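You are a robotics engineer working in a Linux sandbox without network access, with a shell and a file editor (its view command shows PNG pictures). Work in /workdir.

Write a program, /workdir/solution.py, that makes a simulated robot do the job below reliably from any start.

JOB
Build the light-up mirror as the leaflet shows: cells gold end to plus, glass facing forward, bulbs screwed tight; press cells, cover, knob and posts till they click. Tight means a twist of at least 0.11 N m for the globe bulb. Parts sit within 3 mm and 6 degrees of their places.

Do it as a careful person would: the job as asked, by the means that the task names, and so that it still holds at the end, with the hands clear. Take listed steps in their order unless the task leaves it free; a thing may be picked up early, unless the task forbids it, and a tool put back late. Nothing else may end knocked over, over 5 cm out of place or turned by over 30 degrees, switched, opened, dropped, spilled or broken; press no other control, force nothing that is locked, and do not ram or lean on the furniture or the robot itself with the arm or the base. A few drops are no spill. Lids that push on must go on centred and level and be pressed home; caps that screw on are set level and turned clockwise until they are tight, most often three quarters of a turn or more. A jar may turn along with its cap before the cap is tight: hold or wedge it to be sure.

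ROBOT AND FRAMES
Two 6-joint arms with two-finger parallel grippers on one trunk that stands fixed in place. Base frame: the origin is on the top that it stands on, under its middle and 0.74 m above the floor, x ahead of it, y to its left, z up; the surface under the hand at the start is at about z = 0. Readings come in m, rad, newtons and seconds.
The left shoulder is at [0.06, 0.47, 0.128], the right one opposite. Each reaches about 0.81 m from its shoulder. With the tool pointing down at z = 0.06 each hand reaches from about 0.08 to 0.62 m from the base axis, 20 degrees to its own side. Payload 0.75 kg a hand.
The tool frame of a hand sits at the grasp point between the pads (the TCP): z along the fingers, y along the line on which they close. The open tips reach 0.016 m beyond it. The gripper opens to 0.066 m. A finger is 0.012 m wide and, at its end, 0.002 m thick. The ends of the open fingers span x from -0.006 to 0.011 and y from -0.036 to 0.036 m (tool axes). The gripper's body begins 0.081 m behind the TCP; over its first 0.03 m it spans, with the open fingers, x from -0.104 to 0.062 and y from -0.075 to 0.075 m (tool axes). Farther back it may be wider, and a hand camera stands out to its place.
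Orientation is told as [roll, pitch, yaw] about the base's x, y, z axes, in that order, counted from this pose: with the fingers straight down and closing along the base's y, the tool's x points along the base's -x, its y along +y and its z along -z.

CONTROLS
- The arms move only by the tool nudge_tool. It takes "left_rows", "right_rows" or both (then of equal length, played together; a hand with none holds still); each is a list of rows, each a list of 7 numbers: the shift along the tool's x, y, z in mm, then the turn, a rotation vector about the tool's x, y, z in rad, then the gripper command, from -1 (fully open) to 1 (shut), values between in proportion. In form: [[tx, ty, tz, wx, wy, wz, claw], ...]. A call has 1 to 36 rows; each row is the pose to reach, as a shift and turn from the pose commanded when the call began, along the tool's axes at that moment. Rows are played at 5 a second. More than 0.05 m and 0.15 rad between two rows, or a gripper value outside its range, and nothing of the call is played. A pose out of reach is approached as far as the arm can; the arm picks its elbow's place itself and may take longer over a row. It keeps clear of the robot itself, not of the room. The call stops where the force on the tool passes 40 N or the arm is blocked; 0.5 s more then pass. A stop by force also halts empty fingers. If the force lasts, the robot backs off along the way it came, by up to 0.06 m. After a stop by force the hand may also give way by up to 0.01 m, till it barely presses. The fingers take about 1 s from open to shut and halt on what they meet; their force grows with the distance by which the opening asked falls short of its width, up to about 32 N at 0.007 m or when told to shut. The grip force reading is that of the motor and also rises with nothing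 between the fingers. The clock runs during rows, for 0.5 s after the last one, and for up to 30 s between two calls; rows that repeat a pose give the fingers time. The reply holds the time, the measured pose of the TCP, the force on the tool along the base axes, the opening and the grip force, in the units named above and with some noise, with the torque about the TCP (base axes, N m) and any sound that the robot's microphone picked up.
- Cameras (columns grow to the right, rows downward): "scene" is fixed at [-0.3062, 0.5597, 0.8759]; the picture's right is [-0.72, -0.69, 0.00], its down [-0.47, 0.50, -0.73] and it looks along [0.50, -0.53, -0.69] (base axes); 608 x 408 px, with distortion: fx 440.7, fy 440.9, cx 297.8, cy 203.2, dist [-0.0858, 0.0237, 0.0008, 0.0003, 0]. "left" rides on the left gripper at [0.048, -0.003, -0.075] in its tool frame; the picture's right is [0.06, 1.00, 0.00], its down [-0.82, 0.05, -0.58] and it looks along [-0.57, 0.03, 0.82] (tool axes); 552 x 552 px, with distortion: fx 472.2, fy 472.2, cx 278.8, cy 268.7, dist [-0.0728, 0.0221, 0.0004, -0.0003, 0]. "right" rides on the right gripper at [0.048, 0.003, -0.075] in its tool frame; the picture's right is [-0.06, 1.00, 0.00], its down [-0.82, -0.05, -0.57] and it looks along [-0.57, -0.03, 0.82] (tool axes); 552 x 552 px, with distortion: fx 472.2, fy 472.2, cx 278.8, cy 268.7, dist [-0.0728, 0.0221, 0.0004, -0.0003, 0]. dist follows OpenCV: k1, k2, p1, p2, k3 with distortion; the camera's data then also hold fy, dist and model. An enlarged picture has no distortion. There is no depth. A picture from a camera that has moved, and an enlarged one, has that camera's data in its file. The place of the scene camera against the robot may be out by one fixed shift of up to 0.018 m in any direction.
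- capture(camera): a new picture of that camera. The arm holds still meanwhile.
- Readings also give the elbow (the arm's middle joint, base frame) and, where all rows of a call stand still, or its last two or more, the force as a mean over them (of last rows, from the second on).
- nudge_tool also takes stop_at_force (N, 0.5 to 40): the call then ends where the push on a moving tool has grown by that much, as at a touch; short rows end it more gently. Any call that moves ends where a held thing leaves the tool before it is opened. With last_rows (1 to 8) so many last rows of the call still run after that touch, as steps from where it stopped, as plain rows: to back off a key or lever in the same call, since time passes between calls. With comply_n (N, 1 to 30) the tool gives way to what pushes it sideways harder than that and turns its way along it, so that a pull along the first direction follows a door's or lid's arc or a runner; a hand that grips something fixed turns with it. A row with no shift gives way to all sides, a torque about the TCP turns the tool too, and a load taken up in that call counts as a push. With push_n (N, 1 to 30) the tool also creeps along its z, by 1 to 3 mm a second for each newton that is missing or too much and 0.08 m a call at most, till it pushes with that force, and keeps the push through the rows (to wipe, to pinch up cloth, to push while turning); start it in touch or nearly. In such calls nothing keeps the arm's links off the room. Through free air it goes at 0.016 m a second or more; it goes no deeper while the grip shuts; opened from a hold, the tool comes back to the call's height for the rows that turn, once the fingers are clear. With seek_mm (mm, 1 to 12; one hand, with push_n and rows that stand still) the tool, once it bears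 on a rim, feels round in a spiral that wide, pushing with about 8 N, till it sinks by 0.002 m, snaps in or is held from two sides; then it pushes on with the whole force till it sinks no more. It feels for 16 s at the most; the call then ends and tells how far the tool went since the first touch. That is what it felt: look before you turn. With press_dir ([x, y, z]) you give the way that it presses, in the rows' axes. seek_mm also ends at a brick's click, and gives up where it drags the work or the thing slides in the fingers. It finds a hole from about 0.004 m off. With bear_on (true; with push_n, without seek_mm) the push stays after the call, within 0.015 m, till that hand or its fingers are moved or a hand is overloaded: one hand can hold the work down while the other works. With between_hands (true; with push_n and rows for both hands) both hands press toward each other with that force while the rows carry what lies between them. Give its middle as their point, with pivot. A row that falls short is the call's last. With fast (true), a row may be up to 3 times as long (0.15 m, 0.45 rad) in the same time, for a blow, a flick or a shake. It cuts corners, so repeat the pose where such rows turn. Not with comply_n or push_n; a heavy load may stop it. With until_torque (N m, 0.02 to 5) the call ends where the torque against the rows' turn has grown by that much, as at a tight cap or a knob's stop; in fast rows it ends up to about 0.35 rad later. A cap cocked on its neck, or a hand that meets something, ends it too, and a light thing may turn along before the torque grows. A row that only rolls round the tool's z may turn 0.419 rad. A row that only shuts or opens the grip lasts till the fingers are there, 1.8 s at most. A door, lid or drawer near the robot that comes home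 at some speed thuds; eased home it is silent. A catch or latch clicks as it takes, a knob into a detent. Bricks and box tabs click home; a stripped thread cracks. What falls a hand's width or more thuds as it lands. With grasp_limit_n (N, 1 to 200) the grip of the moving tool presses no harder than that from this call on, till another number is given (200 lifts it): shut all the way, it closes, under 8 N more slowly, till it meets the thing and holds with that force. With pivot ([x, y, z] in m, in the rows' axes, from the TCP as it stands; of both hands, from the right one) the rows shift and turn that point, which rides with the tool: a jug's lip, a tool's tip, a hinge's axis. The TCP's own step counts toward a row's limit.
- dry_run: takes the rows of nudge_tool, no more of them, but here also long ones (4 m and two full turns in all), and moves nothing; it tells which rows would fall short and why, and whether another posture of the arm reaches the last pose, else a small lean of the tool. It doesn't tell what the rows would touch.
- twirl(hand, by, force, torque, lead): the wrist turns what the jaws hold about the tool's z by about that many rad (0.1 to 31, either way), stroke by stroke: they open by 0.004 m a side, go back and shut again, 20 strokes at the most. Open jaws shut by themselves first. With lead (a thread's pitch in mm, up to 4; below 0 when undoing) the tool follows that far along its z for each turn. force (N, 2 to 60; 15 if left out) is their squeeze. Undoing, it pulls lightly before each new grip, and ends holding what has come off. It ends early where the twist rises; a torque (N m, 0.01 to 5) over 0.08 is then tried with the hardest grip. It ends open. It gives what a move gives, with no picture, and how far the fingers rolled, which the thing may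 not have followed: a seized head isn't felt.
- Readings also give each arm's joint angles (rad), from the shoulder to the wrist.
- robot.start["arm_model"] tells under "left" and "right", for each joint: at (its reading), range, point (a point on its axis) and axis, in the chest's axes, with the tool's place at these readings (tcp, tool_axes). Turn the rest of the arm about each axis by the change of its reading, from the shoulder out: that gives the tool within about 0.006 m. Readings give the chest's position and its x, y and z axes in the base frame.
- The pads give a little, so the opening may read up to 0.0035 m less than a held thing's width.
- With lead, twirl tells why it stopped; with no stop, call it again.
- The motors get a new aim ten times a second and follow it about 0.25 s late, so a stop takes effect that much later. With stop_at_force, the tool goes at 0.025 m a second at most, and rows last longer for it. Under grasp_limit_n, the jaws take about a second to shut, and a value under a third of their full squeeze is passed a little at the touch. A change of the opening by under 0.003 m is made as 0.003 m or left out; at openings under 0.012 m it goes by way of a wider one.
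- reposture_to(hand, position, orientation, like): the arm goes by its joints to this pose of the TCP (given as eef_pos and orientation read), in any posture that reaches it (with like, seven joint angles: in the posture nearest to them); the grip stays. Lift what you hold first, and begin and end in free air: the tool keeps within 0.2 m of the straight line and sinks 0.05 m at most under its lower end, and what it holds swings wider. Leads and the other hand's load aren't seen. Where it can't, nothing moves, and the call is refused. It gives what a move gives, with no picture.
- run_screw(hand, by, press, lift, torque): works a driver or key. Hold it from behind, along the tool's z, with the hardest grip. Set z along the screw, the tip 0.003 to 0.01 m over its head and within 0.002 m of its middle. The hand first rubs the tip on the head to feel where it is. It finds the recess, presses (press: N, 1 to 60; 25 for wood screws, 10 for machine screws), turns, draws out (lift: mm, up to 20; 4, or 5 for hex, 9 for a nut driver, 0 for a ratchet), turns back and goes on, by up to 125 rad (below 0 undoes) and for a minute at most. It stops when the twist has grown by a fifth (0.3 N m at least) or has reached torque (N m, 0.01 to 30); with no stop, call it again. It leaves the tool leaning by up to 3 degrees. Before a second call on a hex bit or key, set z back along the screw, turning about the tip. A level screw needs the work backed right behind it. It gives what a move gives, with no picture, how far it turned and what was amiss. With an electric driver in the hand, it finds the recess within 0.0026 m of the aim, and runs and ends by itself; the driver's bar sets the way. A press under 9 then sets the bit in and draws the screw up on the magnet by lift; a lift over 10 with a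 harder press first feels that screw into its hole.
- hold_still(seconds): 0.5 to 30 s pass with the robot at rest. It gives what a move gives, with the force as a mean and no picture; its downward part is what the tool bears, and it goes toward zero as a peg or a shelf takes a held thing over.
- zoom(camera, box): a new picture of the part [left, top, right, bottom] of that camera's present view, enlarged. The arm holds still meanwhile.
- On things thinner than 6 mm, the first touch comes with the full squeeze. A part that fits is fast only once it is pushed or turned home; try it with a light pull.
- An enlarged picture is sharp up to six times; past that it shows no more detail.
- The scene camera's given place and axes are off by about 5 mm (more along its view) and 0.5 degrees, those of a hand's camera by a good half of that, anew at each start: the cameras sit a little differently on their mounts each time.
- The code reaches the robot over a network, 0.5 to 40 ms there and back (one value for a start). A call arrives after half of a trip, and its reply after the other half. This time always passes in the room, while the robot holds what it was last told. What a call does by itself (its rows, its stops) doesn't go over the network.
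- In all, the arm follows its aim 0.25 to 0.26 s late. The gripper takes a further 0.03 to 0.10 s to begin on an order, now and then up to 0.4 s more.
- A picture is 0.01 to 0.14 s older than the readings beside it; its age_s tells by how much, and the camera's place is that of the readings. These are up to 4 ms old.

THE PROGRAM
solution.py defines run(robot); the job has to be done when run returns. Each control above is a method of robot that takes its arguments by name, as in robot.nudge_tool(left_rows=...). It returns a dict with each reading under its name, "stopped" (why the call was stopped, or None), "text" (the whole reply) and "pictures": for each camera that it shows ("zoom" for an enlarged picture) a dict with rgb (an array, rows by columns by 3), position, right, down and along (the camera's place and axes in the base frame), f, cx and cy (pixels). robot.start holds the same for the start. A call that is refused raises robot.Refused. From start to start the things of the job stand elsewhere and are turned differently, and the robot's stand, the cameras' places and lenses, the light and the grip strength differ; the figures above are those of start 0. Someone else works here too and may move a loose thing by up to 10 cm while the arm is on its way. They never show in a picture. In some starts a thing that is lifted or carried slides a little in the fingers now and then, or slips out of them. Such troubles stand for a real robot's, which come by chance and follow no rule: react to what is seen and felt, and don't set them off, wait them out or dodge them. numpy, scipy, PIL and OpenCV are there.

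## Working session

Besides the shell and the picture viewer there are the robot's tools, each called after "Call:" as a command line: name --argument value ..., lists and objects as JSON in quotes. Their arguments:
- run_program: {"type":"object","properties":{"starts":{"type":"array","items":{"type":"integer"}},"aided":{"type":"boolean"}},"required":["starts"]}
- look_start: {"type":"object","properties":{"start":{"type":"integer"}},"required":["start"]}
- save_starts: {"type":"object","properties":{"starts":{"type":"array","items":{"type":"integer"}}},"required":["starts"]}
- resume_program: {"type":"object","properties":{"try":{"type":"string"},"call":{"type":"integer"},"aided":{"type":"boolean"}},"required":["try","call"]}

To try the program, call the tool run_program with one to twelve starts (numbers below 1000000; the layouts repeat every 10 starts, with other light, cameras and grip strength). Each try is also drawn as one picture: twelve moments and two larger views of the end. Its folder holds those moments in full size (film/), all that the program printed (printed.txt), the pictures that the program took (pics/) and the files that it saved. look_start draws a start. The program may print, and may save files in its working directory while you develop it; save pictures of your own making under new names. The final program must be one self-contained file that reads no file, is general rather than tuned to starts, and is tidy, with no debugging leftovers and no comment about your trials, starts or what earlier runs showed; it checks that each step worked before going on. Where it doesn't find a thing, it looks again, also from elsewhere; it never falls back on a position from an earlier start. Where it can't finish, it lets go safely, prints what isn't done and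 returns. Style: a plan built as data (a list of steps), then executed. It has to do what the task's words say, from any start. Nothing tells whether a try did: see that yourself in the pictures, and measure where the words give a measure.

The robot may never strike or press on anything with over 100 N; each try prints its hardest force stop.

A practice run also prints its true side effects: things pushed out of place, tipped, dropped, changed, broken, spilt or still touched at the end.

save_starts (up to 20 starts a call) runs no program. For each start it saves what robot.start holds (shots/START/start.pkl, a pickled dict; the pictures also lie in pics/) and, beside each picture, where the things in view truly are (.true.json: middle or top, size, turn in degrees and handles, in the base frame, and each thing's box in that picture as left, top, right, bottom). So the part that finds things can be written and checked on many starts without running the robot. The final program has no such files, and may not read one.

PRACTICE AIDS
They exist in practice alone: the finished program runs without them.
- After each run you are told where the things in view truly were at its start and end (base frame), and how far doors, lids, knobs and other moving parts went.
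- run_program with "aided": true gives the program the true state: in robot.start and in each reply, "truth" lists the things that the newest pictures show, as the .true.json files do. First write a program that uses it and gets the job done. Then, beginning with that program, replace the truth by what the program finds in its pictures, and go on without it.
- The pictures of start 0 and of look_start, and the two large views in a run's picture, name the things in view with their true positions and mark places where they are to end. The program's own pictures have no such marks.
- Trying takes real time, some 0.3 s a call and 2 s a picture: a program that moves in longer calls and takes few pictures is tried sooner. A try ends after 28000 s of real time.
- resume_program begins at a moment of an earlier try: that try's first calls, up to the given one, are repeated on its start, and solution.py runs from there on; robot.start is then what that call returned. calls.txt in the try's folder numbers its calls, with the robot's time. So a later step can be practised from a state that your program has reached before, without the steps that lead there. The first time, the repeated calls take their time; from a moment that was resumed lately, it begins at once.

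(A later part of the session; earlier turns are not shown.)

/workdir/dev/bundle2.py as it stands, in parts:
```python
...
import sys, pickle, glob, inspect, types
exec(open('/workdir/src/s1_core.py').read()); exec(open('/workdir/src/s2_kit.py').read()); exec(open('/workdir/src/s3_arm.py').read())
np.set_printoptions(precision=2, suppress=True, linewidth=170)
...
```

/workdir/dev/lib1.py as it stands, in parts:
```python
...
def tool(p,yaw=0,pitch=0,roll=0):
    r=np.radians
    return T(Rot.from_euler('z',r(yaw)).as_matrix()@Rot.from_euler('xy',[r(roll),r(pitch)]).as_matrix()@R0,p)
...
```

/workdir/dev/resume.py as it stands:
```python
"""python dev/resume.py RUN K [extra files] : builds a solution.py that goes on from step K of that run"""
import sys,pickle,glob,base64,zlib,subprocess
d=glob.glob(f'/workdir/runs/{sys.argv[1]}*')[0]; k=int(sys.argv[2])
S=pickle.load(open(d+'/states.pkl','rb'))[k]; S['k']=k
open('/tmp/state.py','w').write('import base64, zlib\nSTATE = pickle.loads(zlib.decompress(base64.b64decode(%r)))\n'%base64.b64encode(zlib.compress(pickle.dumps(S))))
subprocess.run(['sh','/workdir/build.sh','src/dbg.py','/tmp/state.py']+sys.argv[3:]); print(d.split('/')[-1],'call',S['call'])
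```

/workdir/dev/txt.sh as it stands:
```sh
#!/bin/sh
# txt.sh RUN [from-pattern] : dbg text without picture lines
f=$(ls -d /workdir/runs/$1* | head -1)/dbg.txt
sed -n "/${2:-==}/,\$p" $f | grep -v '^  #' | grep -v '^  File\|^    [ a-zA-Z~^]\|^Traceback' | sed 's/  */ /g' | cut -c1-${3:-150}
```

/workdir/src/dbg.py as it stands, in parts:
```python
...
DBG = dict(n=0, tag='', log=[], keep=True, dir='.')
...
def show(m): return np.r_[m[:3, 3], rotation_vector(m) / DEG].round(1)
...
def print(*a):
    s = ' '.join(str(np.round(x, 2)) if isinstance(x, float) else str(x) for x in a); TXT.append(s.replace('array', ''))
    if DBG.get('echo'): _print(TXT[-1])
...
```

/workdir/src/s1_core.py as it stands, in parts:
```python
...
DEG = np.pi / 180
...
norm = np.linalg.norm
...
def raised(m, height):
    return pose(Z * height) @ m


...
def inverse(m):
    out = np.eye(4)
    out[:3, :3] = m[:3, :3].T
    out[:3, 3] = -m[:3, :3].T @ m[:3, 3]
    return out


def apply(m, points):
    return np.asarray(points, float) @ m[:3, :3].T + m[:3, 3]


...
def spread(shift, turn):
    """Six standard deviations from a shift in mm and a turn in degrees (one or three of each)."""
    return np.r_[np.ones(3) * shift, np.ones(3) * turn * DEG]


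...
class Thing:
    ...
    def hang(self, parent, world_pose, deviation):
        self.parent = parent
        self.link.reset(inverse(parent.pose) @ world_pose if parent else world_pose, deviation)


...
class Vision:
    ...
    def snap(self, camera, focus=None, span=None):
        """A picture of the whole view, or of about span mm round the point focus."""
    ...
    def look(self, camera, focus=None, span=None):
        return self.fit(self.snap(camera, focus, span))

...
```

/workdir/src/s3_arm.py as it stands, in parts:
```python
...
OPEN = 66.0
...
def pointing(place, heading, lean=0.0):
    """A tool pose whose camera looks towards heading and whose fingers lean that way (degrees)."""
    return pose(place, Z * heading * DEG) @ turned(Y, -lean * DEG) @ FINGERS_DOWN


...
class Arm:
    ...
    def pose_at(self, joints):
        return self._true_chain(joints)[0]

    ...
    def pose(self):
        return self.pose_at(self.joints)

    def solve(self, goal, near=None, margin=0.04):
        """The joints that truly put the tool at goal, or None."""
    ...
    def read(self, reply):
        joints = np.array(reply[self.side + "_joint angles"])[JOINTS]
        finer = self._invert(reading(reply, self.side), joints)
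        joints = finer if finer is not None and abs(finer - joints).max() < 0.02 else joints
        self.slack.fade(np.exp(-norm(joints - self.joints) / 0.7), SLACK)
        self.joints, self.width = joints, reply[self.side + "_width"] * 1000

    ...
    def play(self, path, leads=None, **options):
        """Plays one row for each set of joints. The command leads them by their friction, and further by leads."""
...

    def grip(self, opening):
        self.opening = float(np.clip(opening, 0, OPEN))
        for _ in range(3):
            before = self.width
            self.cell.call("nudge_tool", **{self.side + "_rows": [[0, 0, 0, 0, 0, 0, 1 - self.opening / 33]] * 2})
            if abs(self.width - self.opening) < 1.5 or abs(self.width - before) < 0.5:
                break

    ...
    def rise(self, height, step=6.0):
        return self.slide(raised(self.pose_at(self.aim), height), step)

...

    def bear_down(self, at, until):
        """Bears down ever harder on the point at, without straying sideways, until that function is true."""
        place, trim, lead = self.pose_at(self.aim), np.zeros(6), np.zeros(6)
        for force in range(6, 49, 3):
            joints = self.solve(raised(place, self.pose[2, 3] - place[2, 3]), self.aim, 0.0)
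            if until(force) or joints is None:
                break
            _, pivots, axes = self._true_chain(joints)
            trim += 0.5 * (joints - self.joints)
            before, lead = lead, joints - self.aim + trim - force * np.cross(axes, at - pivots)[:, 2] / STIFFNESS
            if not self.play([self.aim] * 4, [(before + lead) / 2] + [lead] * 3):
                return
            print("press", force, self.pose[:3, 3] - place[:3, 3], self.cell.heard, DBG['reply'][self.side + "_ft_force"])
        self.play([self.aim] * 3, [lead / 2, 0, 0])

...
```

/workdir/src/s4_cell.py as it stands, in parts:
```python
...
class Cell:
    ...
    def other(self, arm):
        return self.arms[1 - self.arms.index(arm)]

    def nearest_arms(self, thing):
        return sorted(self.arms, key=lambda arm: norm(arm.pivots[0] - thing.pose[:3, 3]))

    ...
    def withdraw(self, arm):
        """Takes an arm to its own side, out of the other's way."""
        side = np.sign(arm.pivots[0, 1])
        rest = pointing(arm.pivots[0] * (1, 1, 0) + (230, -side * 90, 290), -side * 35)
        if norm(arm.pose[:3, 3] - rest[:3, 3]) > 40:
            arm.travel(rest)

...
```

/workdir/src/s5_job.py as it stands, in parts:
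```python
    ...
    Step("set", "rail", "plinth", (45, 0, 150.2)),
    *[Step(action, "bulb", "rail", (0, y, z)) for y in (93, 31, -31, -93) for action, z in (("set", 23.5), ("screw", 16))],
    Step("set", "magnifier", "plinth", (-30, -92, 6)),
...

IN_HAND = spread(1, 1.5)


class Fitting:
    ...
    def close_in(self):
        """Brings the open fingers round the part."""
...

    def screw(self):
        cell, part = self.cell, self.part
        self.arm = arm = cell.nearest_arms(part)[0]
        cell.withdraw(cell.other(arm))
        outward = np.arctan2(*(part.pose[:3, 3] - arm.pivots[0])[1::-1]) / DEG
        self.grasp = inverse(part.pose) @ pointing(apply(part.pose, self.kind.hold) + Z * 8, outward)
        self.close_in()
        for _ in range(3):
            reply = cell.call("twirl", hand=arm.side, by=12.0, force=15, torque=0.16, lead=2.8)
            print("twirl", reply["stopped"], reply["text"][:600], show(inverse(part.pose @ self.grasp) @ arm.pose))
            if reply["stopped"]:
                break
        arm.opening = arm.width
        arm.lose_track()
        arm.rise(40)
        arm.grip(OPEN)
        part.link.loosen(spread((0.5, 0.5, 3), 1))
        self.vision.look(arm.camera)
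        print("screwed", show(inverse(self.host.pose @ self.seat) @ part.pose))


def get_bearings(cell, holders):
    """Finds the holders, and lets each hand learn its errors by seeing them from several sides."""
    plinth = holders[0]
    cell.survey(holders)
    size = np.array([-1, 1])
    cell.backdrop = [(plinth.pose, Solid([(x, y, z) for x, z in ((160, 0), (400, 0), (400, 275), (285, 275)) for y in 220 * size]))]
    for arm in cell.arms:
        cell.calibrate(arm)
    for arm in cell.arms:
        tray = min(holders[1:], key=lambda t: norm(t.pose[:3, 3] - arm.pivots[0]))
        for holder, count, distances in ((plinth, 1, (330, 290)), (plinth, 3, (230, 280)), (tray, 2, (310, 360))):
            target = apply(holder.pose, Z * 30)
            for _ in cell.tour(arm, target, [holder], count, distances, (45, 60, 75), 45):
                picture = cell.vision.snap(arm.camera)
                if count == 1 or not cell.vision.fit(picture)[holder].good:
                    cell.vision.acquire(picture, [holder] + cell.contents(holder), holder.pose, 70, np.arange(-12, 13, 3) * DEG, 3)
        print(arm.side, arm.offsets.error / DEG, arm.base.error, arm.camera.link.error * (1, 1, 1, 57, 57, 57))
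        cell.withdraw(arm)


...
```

```bash
cd /workdir; dev/txt.sh 015 == 130 | grep -v 'steady\|fetch miss\|at grasp\|held' | sed "s/('plinth.*//; s/('b rail[^)]*), //; s/ None$//; s/ w 3.* \[/ [/" | awk '!/^turn/ || NR%2==0 || NR>52' | head -110
```

```text
== 8 bulb call 231
grasp right 28/0 [ -0.8 -1.3 48.7 -77.3 133.9 19.3] [ 0. 93. 23.5 0. 0. 30. ]
width 31.0
hover [-0.43 0.02 8.95]
 down 1.9 [0.51 0.08 4.98] []
 down -1.0 [ 0.22 -0.01 0.49] []
left [ 0.2 0.2 0.3 0.2 -0.4 0. ]
== 9 bulb call 265 512.2
cw -1.0 [-3.05 3.05] axis off [0.02 0.01 0. ]
 truth [('e bulb', [0.221, 0.093, 0.202], -60.0, 0), 
gripped j6 1.2 lag 0.2 T 0.03 F [2.5, -7.7, 0.8] [-0.89 1.09 -0.86]
turn j6 0.4 lag 4.9 T 0.06 F [0.2, -1.4, -0.5] [-1.27 0.99 -0.62]
turn j6 -1.2 lag 7.7 T 0.08 F [1.3, -5.9, 0.2] [-1.45 1.09 -0.41]
 truth [('e bulb', [0.22, 0.094, 0.203], 163.0, 1), 
gripped j6 1.2 lag -3.5 T -0.04 F [-1.0, 1.0, 0.4] [-1.05 1.2 0.18]
turn j6 -0.4 lag 4.9 T 0.0 F [1.9, -6.8, 0.4] [-1.35 0.89 0.17]
 truth [('e bulb', [0.221, 0.095, 0.202], 26.0, 1), 
gripped j6 1.2 lag -1.2 T 0.02 F [-1.1, -1.9, 0.5] [-1.85 1.19 1.15]
turn j6 0.4 lag 7.7 T 0.07 F [1.9, -7.8, -0.5] [-1.65 1.19 0.96]
turn j6 -1.2 lag 7.3 T 0.05 F [-3.7, 4.2, -2.3] [-2.25 1.09 1.46]
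 truth [('e bulb', [0.22, 0.094, 0.201], -110.0, 1), 
gripped j6 1.2 lag -3.2 T -0.05 F [-0.8, 1.0, 0.1] [-0.76 1.29 2.54]
turn j6 -0.4 lag 4.4 T 0.04 F [0.6, -3.4, 0.0] [-1.95 0.89 2.44]
 truth [('e bulb', [0.221, 0.095, 0.199], 113.0, 2), 
gripped j6 1.2 lag -3.7 T 0.03 F [-0.8, -2.7, -0.1] [-0.96 1.39 2.55]
turn j6 0.4 lag 6.8 T 0.05 F [0.5, -3.6, 0.2] [-1.45 1.09 2.54]
turn j6 -1.2 lag 3.3 T 0.02 F [1.1, -7.4, 3.6] [-1.85 1.09 1.95]
 truth [('e bulb', [0.221, 0.095, 0.198], -24.0, 2), 
gripped j6 1.2 lag -4.1 T -0.03 F [-2.0, 0.9, -0.5] [-1.75 1.59 2.86]
turn j6 -0.4 lag 3.9 T 0.02 F [-2.7, 2.6, -1.2] [-1.75 0.89 2.24]
 truth [('e bulb', [0.22, 0.094, 0.196], -161.0, 3), 
gripped j6 1.2 lag -1.8 T -0.04 F [-0.1, -2.2, 0.5] [-1.55 1.39 2.54]
turn j6 0.4 lag 4.5 T 0.01 F [-0.1, -0.9, -0.3] [-1.85 1.39 2.25]
turn j6 -1.2 lag 2.5 T 0.03 F [-2.2, 1.6, -0.7] [-2.75 1.09 1.85]
 truth [('e bulb', [0.219, 0.094, 0.195], 61.0, 3), 
gripped j6 1.2 lag -3.2 T 0.03 F [1.2, -6.1, 1.0] [-1.16 1.49 2.43]
turn j6 -0.4 lag 1.8 T 0.04 F [-1.7, 2.7, -0.2] [-1.65 1.19 2.74]
 truth [('e bulb', [0.221, 0.094, 0.194], -55.0, 1), 
, 0.532]
right_ft_force: [-1.2, 0.4, -1.0]
right_wrist_torque: [-0.03, 0.0, 0.02]
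right_width: 0.066
right_gripper_force: 0.1
right_joint angles: [0.435, -0.394, 0.0, 1.751, -0.061, 1.758, -0.11]
right_elbow: [0.0049, -0.495, 0.4281]
left joints allow a turn about the tool's z of: [1.745, -4.189]
chest position: [-0.0002, 0.0, 0.1281]
chest axes: [[1.0, 0.0, 0.0], [0.0, 1.0, 0.0], [0.0, 0.0, 1.0]]
more j6 -1.23 lag 10.9 T 0.16 F [2.7, -2.7, 0.9] w 29.7 9.9 [1.59 3.18 2.85]
more j6 -1.28 lag 9.2 T 0.13 F [-0.4, 0.8, -0.4] w 29.7 9.2 [1.89 3.28 2.96]
more j6 -1.32 lag 0.9 T 0.03 F [-0.8, 4.2, -0.1] w 29.5 9.8 [2.08 3.67 3.35]
more j6 -1.36 lag 2.8 T 0.07 F [-1.2, 3.8, -0.5] w 29.3 9.8 [2.18 3.77 3.55]
more j6 -1.4 lag 3.5 T 0.11 F [2.4, -4.2, 3.8] w 29.0 9.9 [2.38 3.87 3.65]
 truth [('e bulb', [0.22, 0.094, 0.194], -55.0, 2), 
more j6 -1.44 lag 6.1 T 0.09 F [2.6, -3.4, 3.6] w 28.8 9.8 [2.87 3.87 3.65]
more j6 -1.48 lag 4.8 T 0.14 F [1.4, -4.3, 3.1] w 28.5 10.2 [3.16 4.07 3.75]
more j6 -1.53 lag -4.0 T 0.06 F [2.1, -3.3, 3.4] w 28.3 9.2 [3.26 4.07 3.85]
more j6 -1.56 lag -0.4 T 0.04 F [2.3, -1.6, 1.9] w 27.8 9.4 [3.06 4.07 3.93]
more j6 -1.6 lag -0.5 T 0.03 F [1.4, -2.4, 2.6] w 27.2 9.7 [3.16 4.07 4.14]
 truth [('e bulb', [0.218, 0.094, 0.194], -55.0, 4), 
more j6 -1.68 lag 10.5 T 0.03 F [4.4, -8.8, 1.0] w 0.0 23.0 [ 2.29 5.76 12.68]
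more j6 -1.73 lag 4.3 T -0.04 F [1.4, -4.1, -2.2] w 0.0 23.7 [ 2.88 6.45 13.18]
more j6 -1.77 lag 5.6 T 0.07 F [0.3, -1.8, -2.2] w 0.0 23.2 [ 2.97 6.75 13.48]
more j6 -1.8 lag 6.5 T 0.0 F [1.5, -3.0, -1.6] w 0.0 23.3 [ 3.28 6.35 13.67]
 truth [('e bulb', [0.217, 0.093, 0.195], -54.0, 6), 
more j6 -1.84 lag 12.0 T -0.01 F [2.1, -2.8, -0.9] w 0.0 23.8 [ 3.18 6.35 13.86]
more j6 -1.88 lag 11.8 T 0.01 F [1.0, -2.7, -0.2] w 0.0 23.0 [ 3.18 6.35 14.07]
more j6 -1.92 lag 9.4 T 0.02 F [1.1, -4.0, -0.4] w 0.0 22.9 [ 3.18 6.55 14.46]
more j6 -1.96 lag 10.3 T 0.02 F [2.9, -5.4, 1.7] w 0.0 22.5 [ 3.08 6.65 14.56]
more j6 -2.0 lag 9.5 T 0.05 F [1.2, -3.8, -1.5] w 0.0 23.3 [ 3.08 6.65 14.75]
 truth [('e bulb', [0.221, 0.093, 0.194], -54.0, 0), 
```

```bash
cd /workdir; python - <<'E'
p='src/s3_arm.py'; s=open(p).read()
s=s.replace('''    def grip(self, opening):
''','''    def grip(self, opening, force=200):
''').replace('''1 - self.opening / 33]] * 2})''','''1 - self.opening / 33]] * 2},
                           grasp_limit_n=force)''')
s=s.replace('''    def bear_down(self''','''    def roll(self, angle, drop=0.0, step=0.3, **options):
        """Turns the last joint clockwise, seen from above, while the hand sinks by drop. False if it was stopped."""
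        end = self.solve(raised(self.pose_at(self.aim), -drop), self.aim, 0.0) if drop else self.aim
        end = end + np.eye(6)[5] * angle * np.sign(self.axes[5] @ self.tool[:3, 2])
        path = list(np.linspace(self.aim, end, int(abs(angle) / step) + 2)[1:])
        return self.play(path + path[-1:], **options)

    def bear_down(self''')
open(p,'w').write(s)
p='src/s5_job.py'; s=open(p).read()
a=s.index("    def screw(self"); b=s.index("def get_bearings")
s=s[:a]+'''    def screw(self):
        cell, part = self.cell, self.part
        self.arm = arm = cell.nearest_arms(part)[0]
        cell.withdraw(cell.other(arm))
        outward = np.arctan2(*(part.pose[:3, 3] - arm.pivots[0])[1::-1]) / DEG
        self.grasp = inverse(part.pose) @ pointing(apply(part.pose, self.kind.hold) + Z * 4, outward)
        self.close_in()
        arm.roll(-STROKE / 2)
        for stroke in range(12):
            arm.grip(0, 16)
            free = arm.roll(STROKE, 1.3 * (stroke < 7), 0.1, until_torque=0.15)
            tell(self, 'stroke')
            if not free:
                break
            arm.grip(self.kind.width + 9)
            arm.roll(-STROKE)
        arm.grip(0)
        tight = not arm.roll(0.4, 0, 0.02, until_torque=0.2)
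        tell(self, f'tight {tight}')
        DBG.get('more', lambda s: 0)(self)
        arm.grip(self.kind.width + 12)
        arm.rise(40)
        arm.grip(OPEN)
        part.hang(self.host, self.host.pose @ self.seat, spread((0.5, 0.5, 2), 1))
        self.vision.look(arm.camera)
        print("screwed", show(inverse(self.host.pose @ self.seat) @ part.pose))


'''+s[b:]
s=s.replace("IN_HAND = spread(1, 1.5)","IN_HAND = spread(1, 1.5)\nSTROKE = 2.8").replace('("screw", 16)','("screw", 15.4)')
open(p,'w').write(s)
p='src/dbg.py'; s=open(p).read()
s+='''def tell(job, w):
    arm = job.arm; r = DBG['reply']
    print(w, 'j6', round(arm.joints[5], 3), 'T', r[arm.side + '_wrist_torque'][2], 'w', arm.width, r[arm.side + '_gripper_force'], arm.pose[:3, 3] - (job.part.pose @ job.grasp)[:3, 3], r['stopped'] or '')
    if 'truth' in r:
        job.vision.snap(arm.camera)
        print('    ', [(t['name'][-6:], t['centre'], t['yaw'], t['tilt']) for t in DBG['last'].get('truth', []) if 'globe' in t['name'] and norm(np.array(t['centre']) * 1000 - job.part.middle) < 25 or 'plinth' in t['name']])
'''
open(p,'w').write(s)
E
cat > /tmp/x.py <<'E'
def more(self):
    if self.step.seat[1] != 31: return
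    for k in range(10):
        self.arm.roll(0.015 * (1 + k // 4), 0, 0.004); tell(self, 'more')
DBG['more'] = more
def only(robot): return (9, 10, 11, 16)
E
python dev/resume.py 015 9 /tmp/x.py
```

```text
015_start2 call 265
```

Call:
resume_program --try "015_start2" --call 265 --aided true

```text
start 2: the program ran to its end; ended at 1022 s after 263 calls; force stops 0; side effects: none; picture: runs/016_start2/film.png
truly, at the start (base frame, m): mirror panel middle [0.184, 0.314, 0.066], turned -6.0 degrees; bulb rail middle [0.171, 0.19, 0.04], turned -6.0 degrees; round magnifier middle [0.178, 0.252, 0.055], turned -6.0 degrees; blue cell middle [0.166, -0.229, 0.031], turned -90.0 degrees; blue cell middle [0.165, -0.315, 0.031], turned -90.0 degrees; battery cover middle [0.091, -0.237, 0.033], turned -90.0 degrees; dimmer knob middle [0.091, -0.327, 0.031], turned -90.0 degrees; grooved post middle [0.093, 0.261, 0.084], turned -96.0 degrees; grooved post middle [0.262, 0.243, 0.084], turned -96.0 degrees; globe bulb middle [0.224, -0.233, 0.035], turned -90.0 degrees; globe bulb middle [0.224, -0.313, 0.035], turned -90.0 degrees; globe bulb middle [0.284, -0.233, 0.035], turned -90.0 degrees; globe bulb middle [0.284, -0.313, 0.035], turned -90.0 degrees; bulb holder middle [0.179, -0.272, 0.014], turned -90.0 degrees; frame holder middle [0.178, 0.252, 0.012], turned -96.0 degrees
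truly, at the end (base frame, m): mirror panel middle [0.222, 0.0, 0.09], turned -90.0 degrees; bulb rail middle [0.077, 0.017, 0.022], turned -90.0 degrees; round magnifier middle [0.147, -0.091, 0.055], turned -90.0 degrees; blue cell middle [0.165, -0.23, 0.031], turned -91.0 degrees; blue cell middle [0.164, -0.316, 0.031], turned -91.0 degrees; battery cover middle [0.09, -0.237, 0.033], turned -91.0 degrees; dimmer knob middle [0.089, -0.327, 0.031], turned -91.0 degrees; grooved post middle [0.221, 0.101, 0.084], turned -89.0 degrees; grooved post middle [0.222, -0.099, 0.084], turned -89.0 degrees; globe bulb middle [0.099, 0.11, 0.039], turned -71.0 degrees; globe bulb middle [0.099, 0.048, 0.039], turned -68.0 degrees; globe bulb middle [0.283, -0.234, 0.035], turned -91.0 degrees; globe bulb middle [0.283, -0.314, 0.035], turned -91.0 degrees; bulb holder middle [0.178, -0.273, 0.014], turned -91.0 degrees; mirror plinth middle [0.177, 0.001, 0.021], turned -90.0 degrees; mirror leaflet middle [0.446, 0.0, 0.133], turned -90.0 degrees
real 729 pics 49
```

```bash
cd /workdir && sh dev/txt.sh 016 | cut -c1-220 | tail -150
```

```text
== 9 bulb call 265 None
 steady [-0.09 0.63 1.15] [ 0.93 -7.94 7.09 -2.46 -7.59 1.7 ]
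fetch miss [-0.16 0.43 0.8 ]
at grasp [ 0.68 1.39 -0.41]
stroke j6 -1.4 T 0.04 w 31.0 15.5 [-1.18 0.3 -0.17] 
stroke j6 -1.39 T 0.04 w 31.0 15.7 [-1.38 0.51 -1. ] 
stroke j6 -1.4 T 0.03 w 31.2 15.0 [-2.38 0.71 -1.11] 
stroke j6 -1.4 T 0.04 w 31.2 15.5 [-2.28 0.51 -1.33] 
stroke j6 -1.4 T 0.03 w 31.5 15.2 [-1.8 1.11 -1.63] 
stroke j6 -1.4 T 0.04 w 31.5 15.5 [-1.89 0.91 -2.53] 
 ! nudge_tool {'stopped': 'stopped in row 21 (left hand): the torque grew by the amount asked; the commanded pose is now the measured one', 'stopped i
stroke j6 -0.61 T -0.13 w 31.5 16.5 [-1.4 0.81 -3.43] stopped in row 21 (left hand): the torque grew by the amount asked; the commanded pose is now th
 ! nudge_tool {'stopped': 'stopped in row 9 (left hand): the torque grew by the amount asked; the commanded pose is now the measured one', 'stopped in
tight True j6 -0.69 T 0.07 w 31.5 32.3 [-0.82 0.81 -3.84] stopped in row 9 (left hand): the torque grew by the amount asked; the commanded pose is now
screwed [-0.1 0.2 1. -0.5 -0.2 0. ]
== 10 bulb call 321 639.8
grasp right 10/0 [ 0.5 0.9 48.8 -85.6 148.2 7.5] [ 0. 31. 23.5 0. 0. 30. ]
 steady [-0.2 0.06 -0.56] [ -1.87 -0.96 3.08 4.68 -4.57 -10.36]
fetch miss [-0.44 0.08 -0.53]
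at grasp [ 0.29 -0.4 1.07]
width 31.0
held 31.0 [-0.4 -0.8 0.6 -0.3 -0.1 -0.1]
held 31.0 [-0.5 -0.7 0.5 -0.1 0.1 -0.1]
held 31.0 [-0.7 -0.6 0.5 0.1 0.2 -0.1]
held 31.0 [-0.6 -0.6 0.5 0.1 0.2 -0.1]
 steady [-0.61 0.7 -0.28] [ 2.24 1.23 -1.25 -2.09 -0.95 1.95]
 steady [-0.45 -0.28 -0.05] [ 0.06 3.65 -6.56 1.24 6.83 -1.08]
hover [-0.55 -0.01 10.68]
 down 3.7 [-0.14 -0.32 3.08] []
 down -1.0 [ 0.1 -0.1 0.45] []
left [-0.3 -0.2 0.2 0.2 -0.2 -0.1]
== 11 bulb call 353 703.9
 steady [-1.07 0.68 1.06] [ 1.17 -3.61 2.39 1.39 1.3 1.36]
 steady [-0.16 0.08 1.45] [ 2.3 -3.02 -0.13 -4.83 -1.1 -1.16]
fetch miss [-0.18 -0.01 1.41]
at grasp [ 0.54 0.33 -0.77]
stroke j6 -1.4 T 0.07 w 30.7 16.3 [-0.65 0.61 -0.88] 
stroke j6 -1.4 T 0.04 w 31.5 16.2 [-0.75 0.81 0.51] 
stroke j6 -1.4 T 0.03 w 31.2 15.5 [-0.85 1.11 0.29] 
stroke j6 -1.4 T 0.04 w 31.2 16.2 [-1.74 0.82 -0.13] 
stroke j6 -1.4 T 0.06 w 31.2 14.8 [-2.53 0.83 -0.96] 
stroke j6 -1.4 T 0.04 w 31.5 15.3 [-1.96 1.53 -2.57] 
 ! nudge_tool {'stopped': 'stopped in row 21 (left hand): the torque grew by the amount asked; the commanded pose is now the measured one', 'stopped i
stroke j6 -0.56 T -0.14 w 31.5 15.5 [-0.96 1.03 -2.36] stopped in row 21 (left hand): the torque grew by the amount asked; the commanded pose is now t
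 ! nudge_tool {'stopped': 'stopped in row 11 (left hand): the torque grew by the amount asked; the commanded pose is now the measured one', 'stopped i
tight True j6 -0.71 T -0.02 w 31.2 32.7 [-6. 2.13 5.64] stopped in row 11 (left hand): the torque grew by the amount asked; the commanded pose is now 
more j6 -0.71 T 0.0 w 31.2 32.5 [-5.99 3.43 11.34] 
more j6 -0.73 T 0.0 w 31.2 32.1 [-6.09 4.03 11.56] 
more j6 -0.74 T 0.07 w 31.2 32.6 [-5.79 4.32 12.85] 
more j6 -0.76 T 0.04 w 31.2 32.1 [-5.79 4.43 13.14] 
more j6 -0.79 T 0.04 w 31.2 32.3 [-5.79 4.42 13.74] 
more j6 -0.82 T 0.0 w 31.2 32.1 [-5.69 4.52 14.13] 
more j6 -0.85 T 0.04 w 31.2 32.2 [-5.79 4.13 14.21] 
more j6 -0.88 T 0.07 w 31.2 32.5 [-6.09 4.42 14.02] 
more j6 -0.92 T 0.03 w 31.2 32.9 [-5.99 4.12 14.2 ] 
more j6 -0.97 T 0.01 w 31.2 32.9 [-6.19 4.62 14.11] 
 ! nudge_tool {'heard': 'thud'}
screwed [ 0. -0. 0. 0. 0. 0.]
== 16 magnifier call 430 856.4
grasp left -15/0 [ -4.5 0. 77.1 178.5 -0. 23.5] [-30. -92. 6. 0. 0. 0.]
 steady [-0.06 0.54 -0.19] [-0.75 -0.44 1.28 0.14 0.67 -2.54]
fetch miss [ 0.13 0.43 -0.15]
at grasp [-0.02 -0.08 -0.02]
width 54.2
held 54.2 [ 0.6 -1. -0.3 -0.6 -0.2 0.3]
held 54.2 [ 0.3 -1. 0.5 -0.9 0.4 -0.1]
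held 54.2 [ 0.5 -0.8 0.2 -0.7 0.2 -0.1]
held 54.2 [ 0.6 -0.8 -0. -0.7 0.1 0.1]
 steady [ 0.16 0.45 -1.65] [-0.43 -4.34 13.45 0.31 -9.33 4.48]
hover [ 0.07 0.72 25.73]
 down 18.7 [ 0.2 -0.28 20.58] []
 down 11.7 [ 0.44 0.02 13.76] []
 down 4.7 [0.38 0.57 7.16] []
 down -1.0 [ 0.78 -0.16 4.73] []
stuck [0.79 0.22 4.71]
 steady [ 0.11 0.04 -0.66] [ 0.28 0.91 0.65 -0.98 -0.8 -1.49]
hover [ 0.98 0.67 26.5 ]
 steady [-0.37 0.02 0.06] [-0.91 4.1 -8.51 3.18 6.67 1.55]
hover [-0.4 0.45 26.74]
 down 19.7 [-0.01 -0.52 22.11] []
 down 12.7 [ 0.56 0.49 20.38] []
stuck [ 0.55 0.54 20.68]
 steady [-0.29 0.7 -0.72] [ 0.97 -2.65 7.48 -1.08 -3.23 0.44]
 steady [ 0.92 -0.82 0.74] [-2.12 2.78 -7.88 1.12 2.95 -0.17]
 steady [ 0. -0.05 0.48] [ -0.45 8.54 -17.8 0.81 13.26 -3.43]
hover [ 0.3 0.44 27.48]
 down 20.5 [ 0.5 0.38 21.77] []
 down 13.5 [ 1.04 0.73 20.82] []
stuck [ 0.65 0.77 20.69]
held 54.2 [ 0.7 -0.9 -0.2 -0.7 -0.1 0.3]
 steady [ 0.04 0.59 -1.16] [ 0.7 -6.35 16.03 -1.67 -10.4 2.38]
hover [-0.02 0.47 25.91]
 down 18.9 [ 0.2 0.1 20.78] []
 down 11.9 [ 0.57 0.42 20.38] []
stuck [ 0.38 0.08 20.51]
 steady [-0.25 -0.44 0.57] [-0.09 -1.06 -0.17 1.24 -1.09 -1.8 ]
hover [-0.41 -0.85 27.68]
 down 20.7 [-0.19 -1.03 21.46] []
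 down 13.7 [ 0.55 -0.46 20.11] []
stuck [ 0.25 -1.02 20.49]
 steady [-0.19 0.69 0.23] [-0.43 -3.04 4.5 1.56 -1.01 -3.97]
 steady [0.22 1.01 0.01] [-1.11 -7.82 14.26 1.37 -7.07 3.47]
 steady [-0.51 -1.3 -0.1 ] [ 1.37 11.01 -20.28 -0.76 10.36 -3.12]
 steady [-0.76 0.27 -0.57] [ 1.26 -5.3 11.65 0.18 -7.49 4.84]
hover [-0.24 -0.87 26.41]
 down 19.4 [ 1.35 -1.87 23.69] []
stuck [ 1.2 -2.32 23.77]
held 54.2 [ 0.8 -0.9 -0.2 -0.7 -0.1 0.3]
 steady [ 1.07 -1. 0.58] [ -0.67 5.71 -12.16 -2.38 5.41 0.25]
 steady [-0.06 0.35 -0.05] [ 0.29 -2.31 4.48 -0.33 -2.32 -3.25]
hover [ 0.15 1.63 26.85]
 down 19.9 [ 0.66 0.15 24.12] []
stuck [ 0.88 0.26 24.19]
 steady [-0.9 0.12 0.38] [ 0.97 6.69 -14.17 1.16 11.71 2.79]
 steady [-0.03 -0.83 0.52] [ 0.29 -3.55 5. -0.33 -6.15 4.31]
 steady [ 0.45 0.27 -0.87] [-0.57 -0.92 4.68 -0.47 -3.41 -2.74]
hover [-0.17 -0.96 26.32]
 down 19.3 [-0.05 -1.55 22.6 ] []
 down 12.3 [ 0.73 -0.92 16.87] []
stuck [ 0.75 -0.95 17. ]
 steady [ 0.17 -0.23 1.05] [-0.91 -3.56 2.82 1.36 -2.81 -4.68]
hover [ 1.6 0. 28.51]
 down 21.5 [ 2.18 -0.16 22.9 ] []
 down 14.5 [ 0.96 -0.12 14.25] []
 down 7.5 [ 0.88 -0.25 8.5 ] []
 down 0.5 [ 0.97 -0.3 0.29] []
 down -1.0 [ 0.97 -0.3 0.29] []
left [ 0.5 -0. 0.2 -0.4 0.1 0.4]
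```

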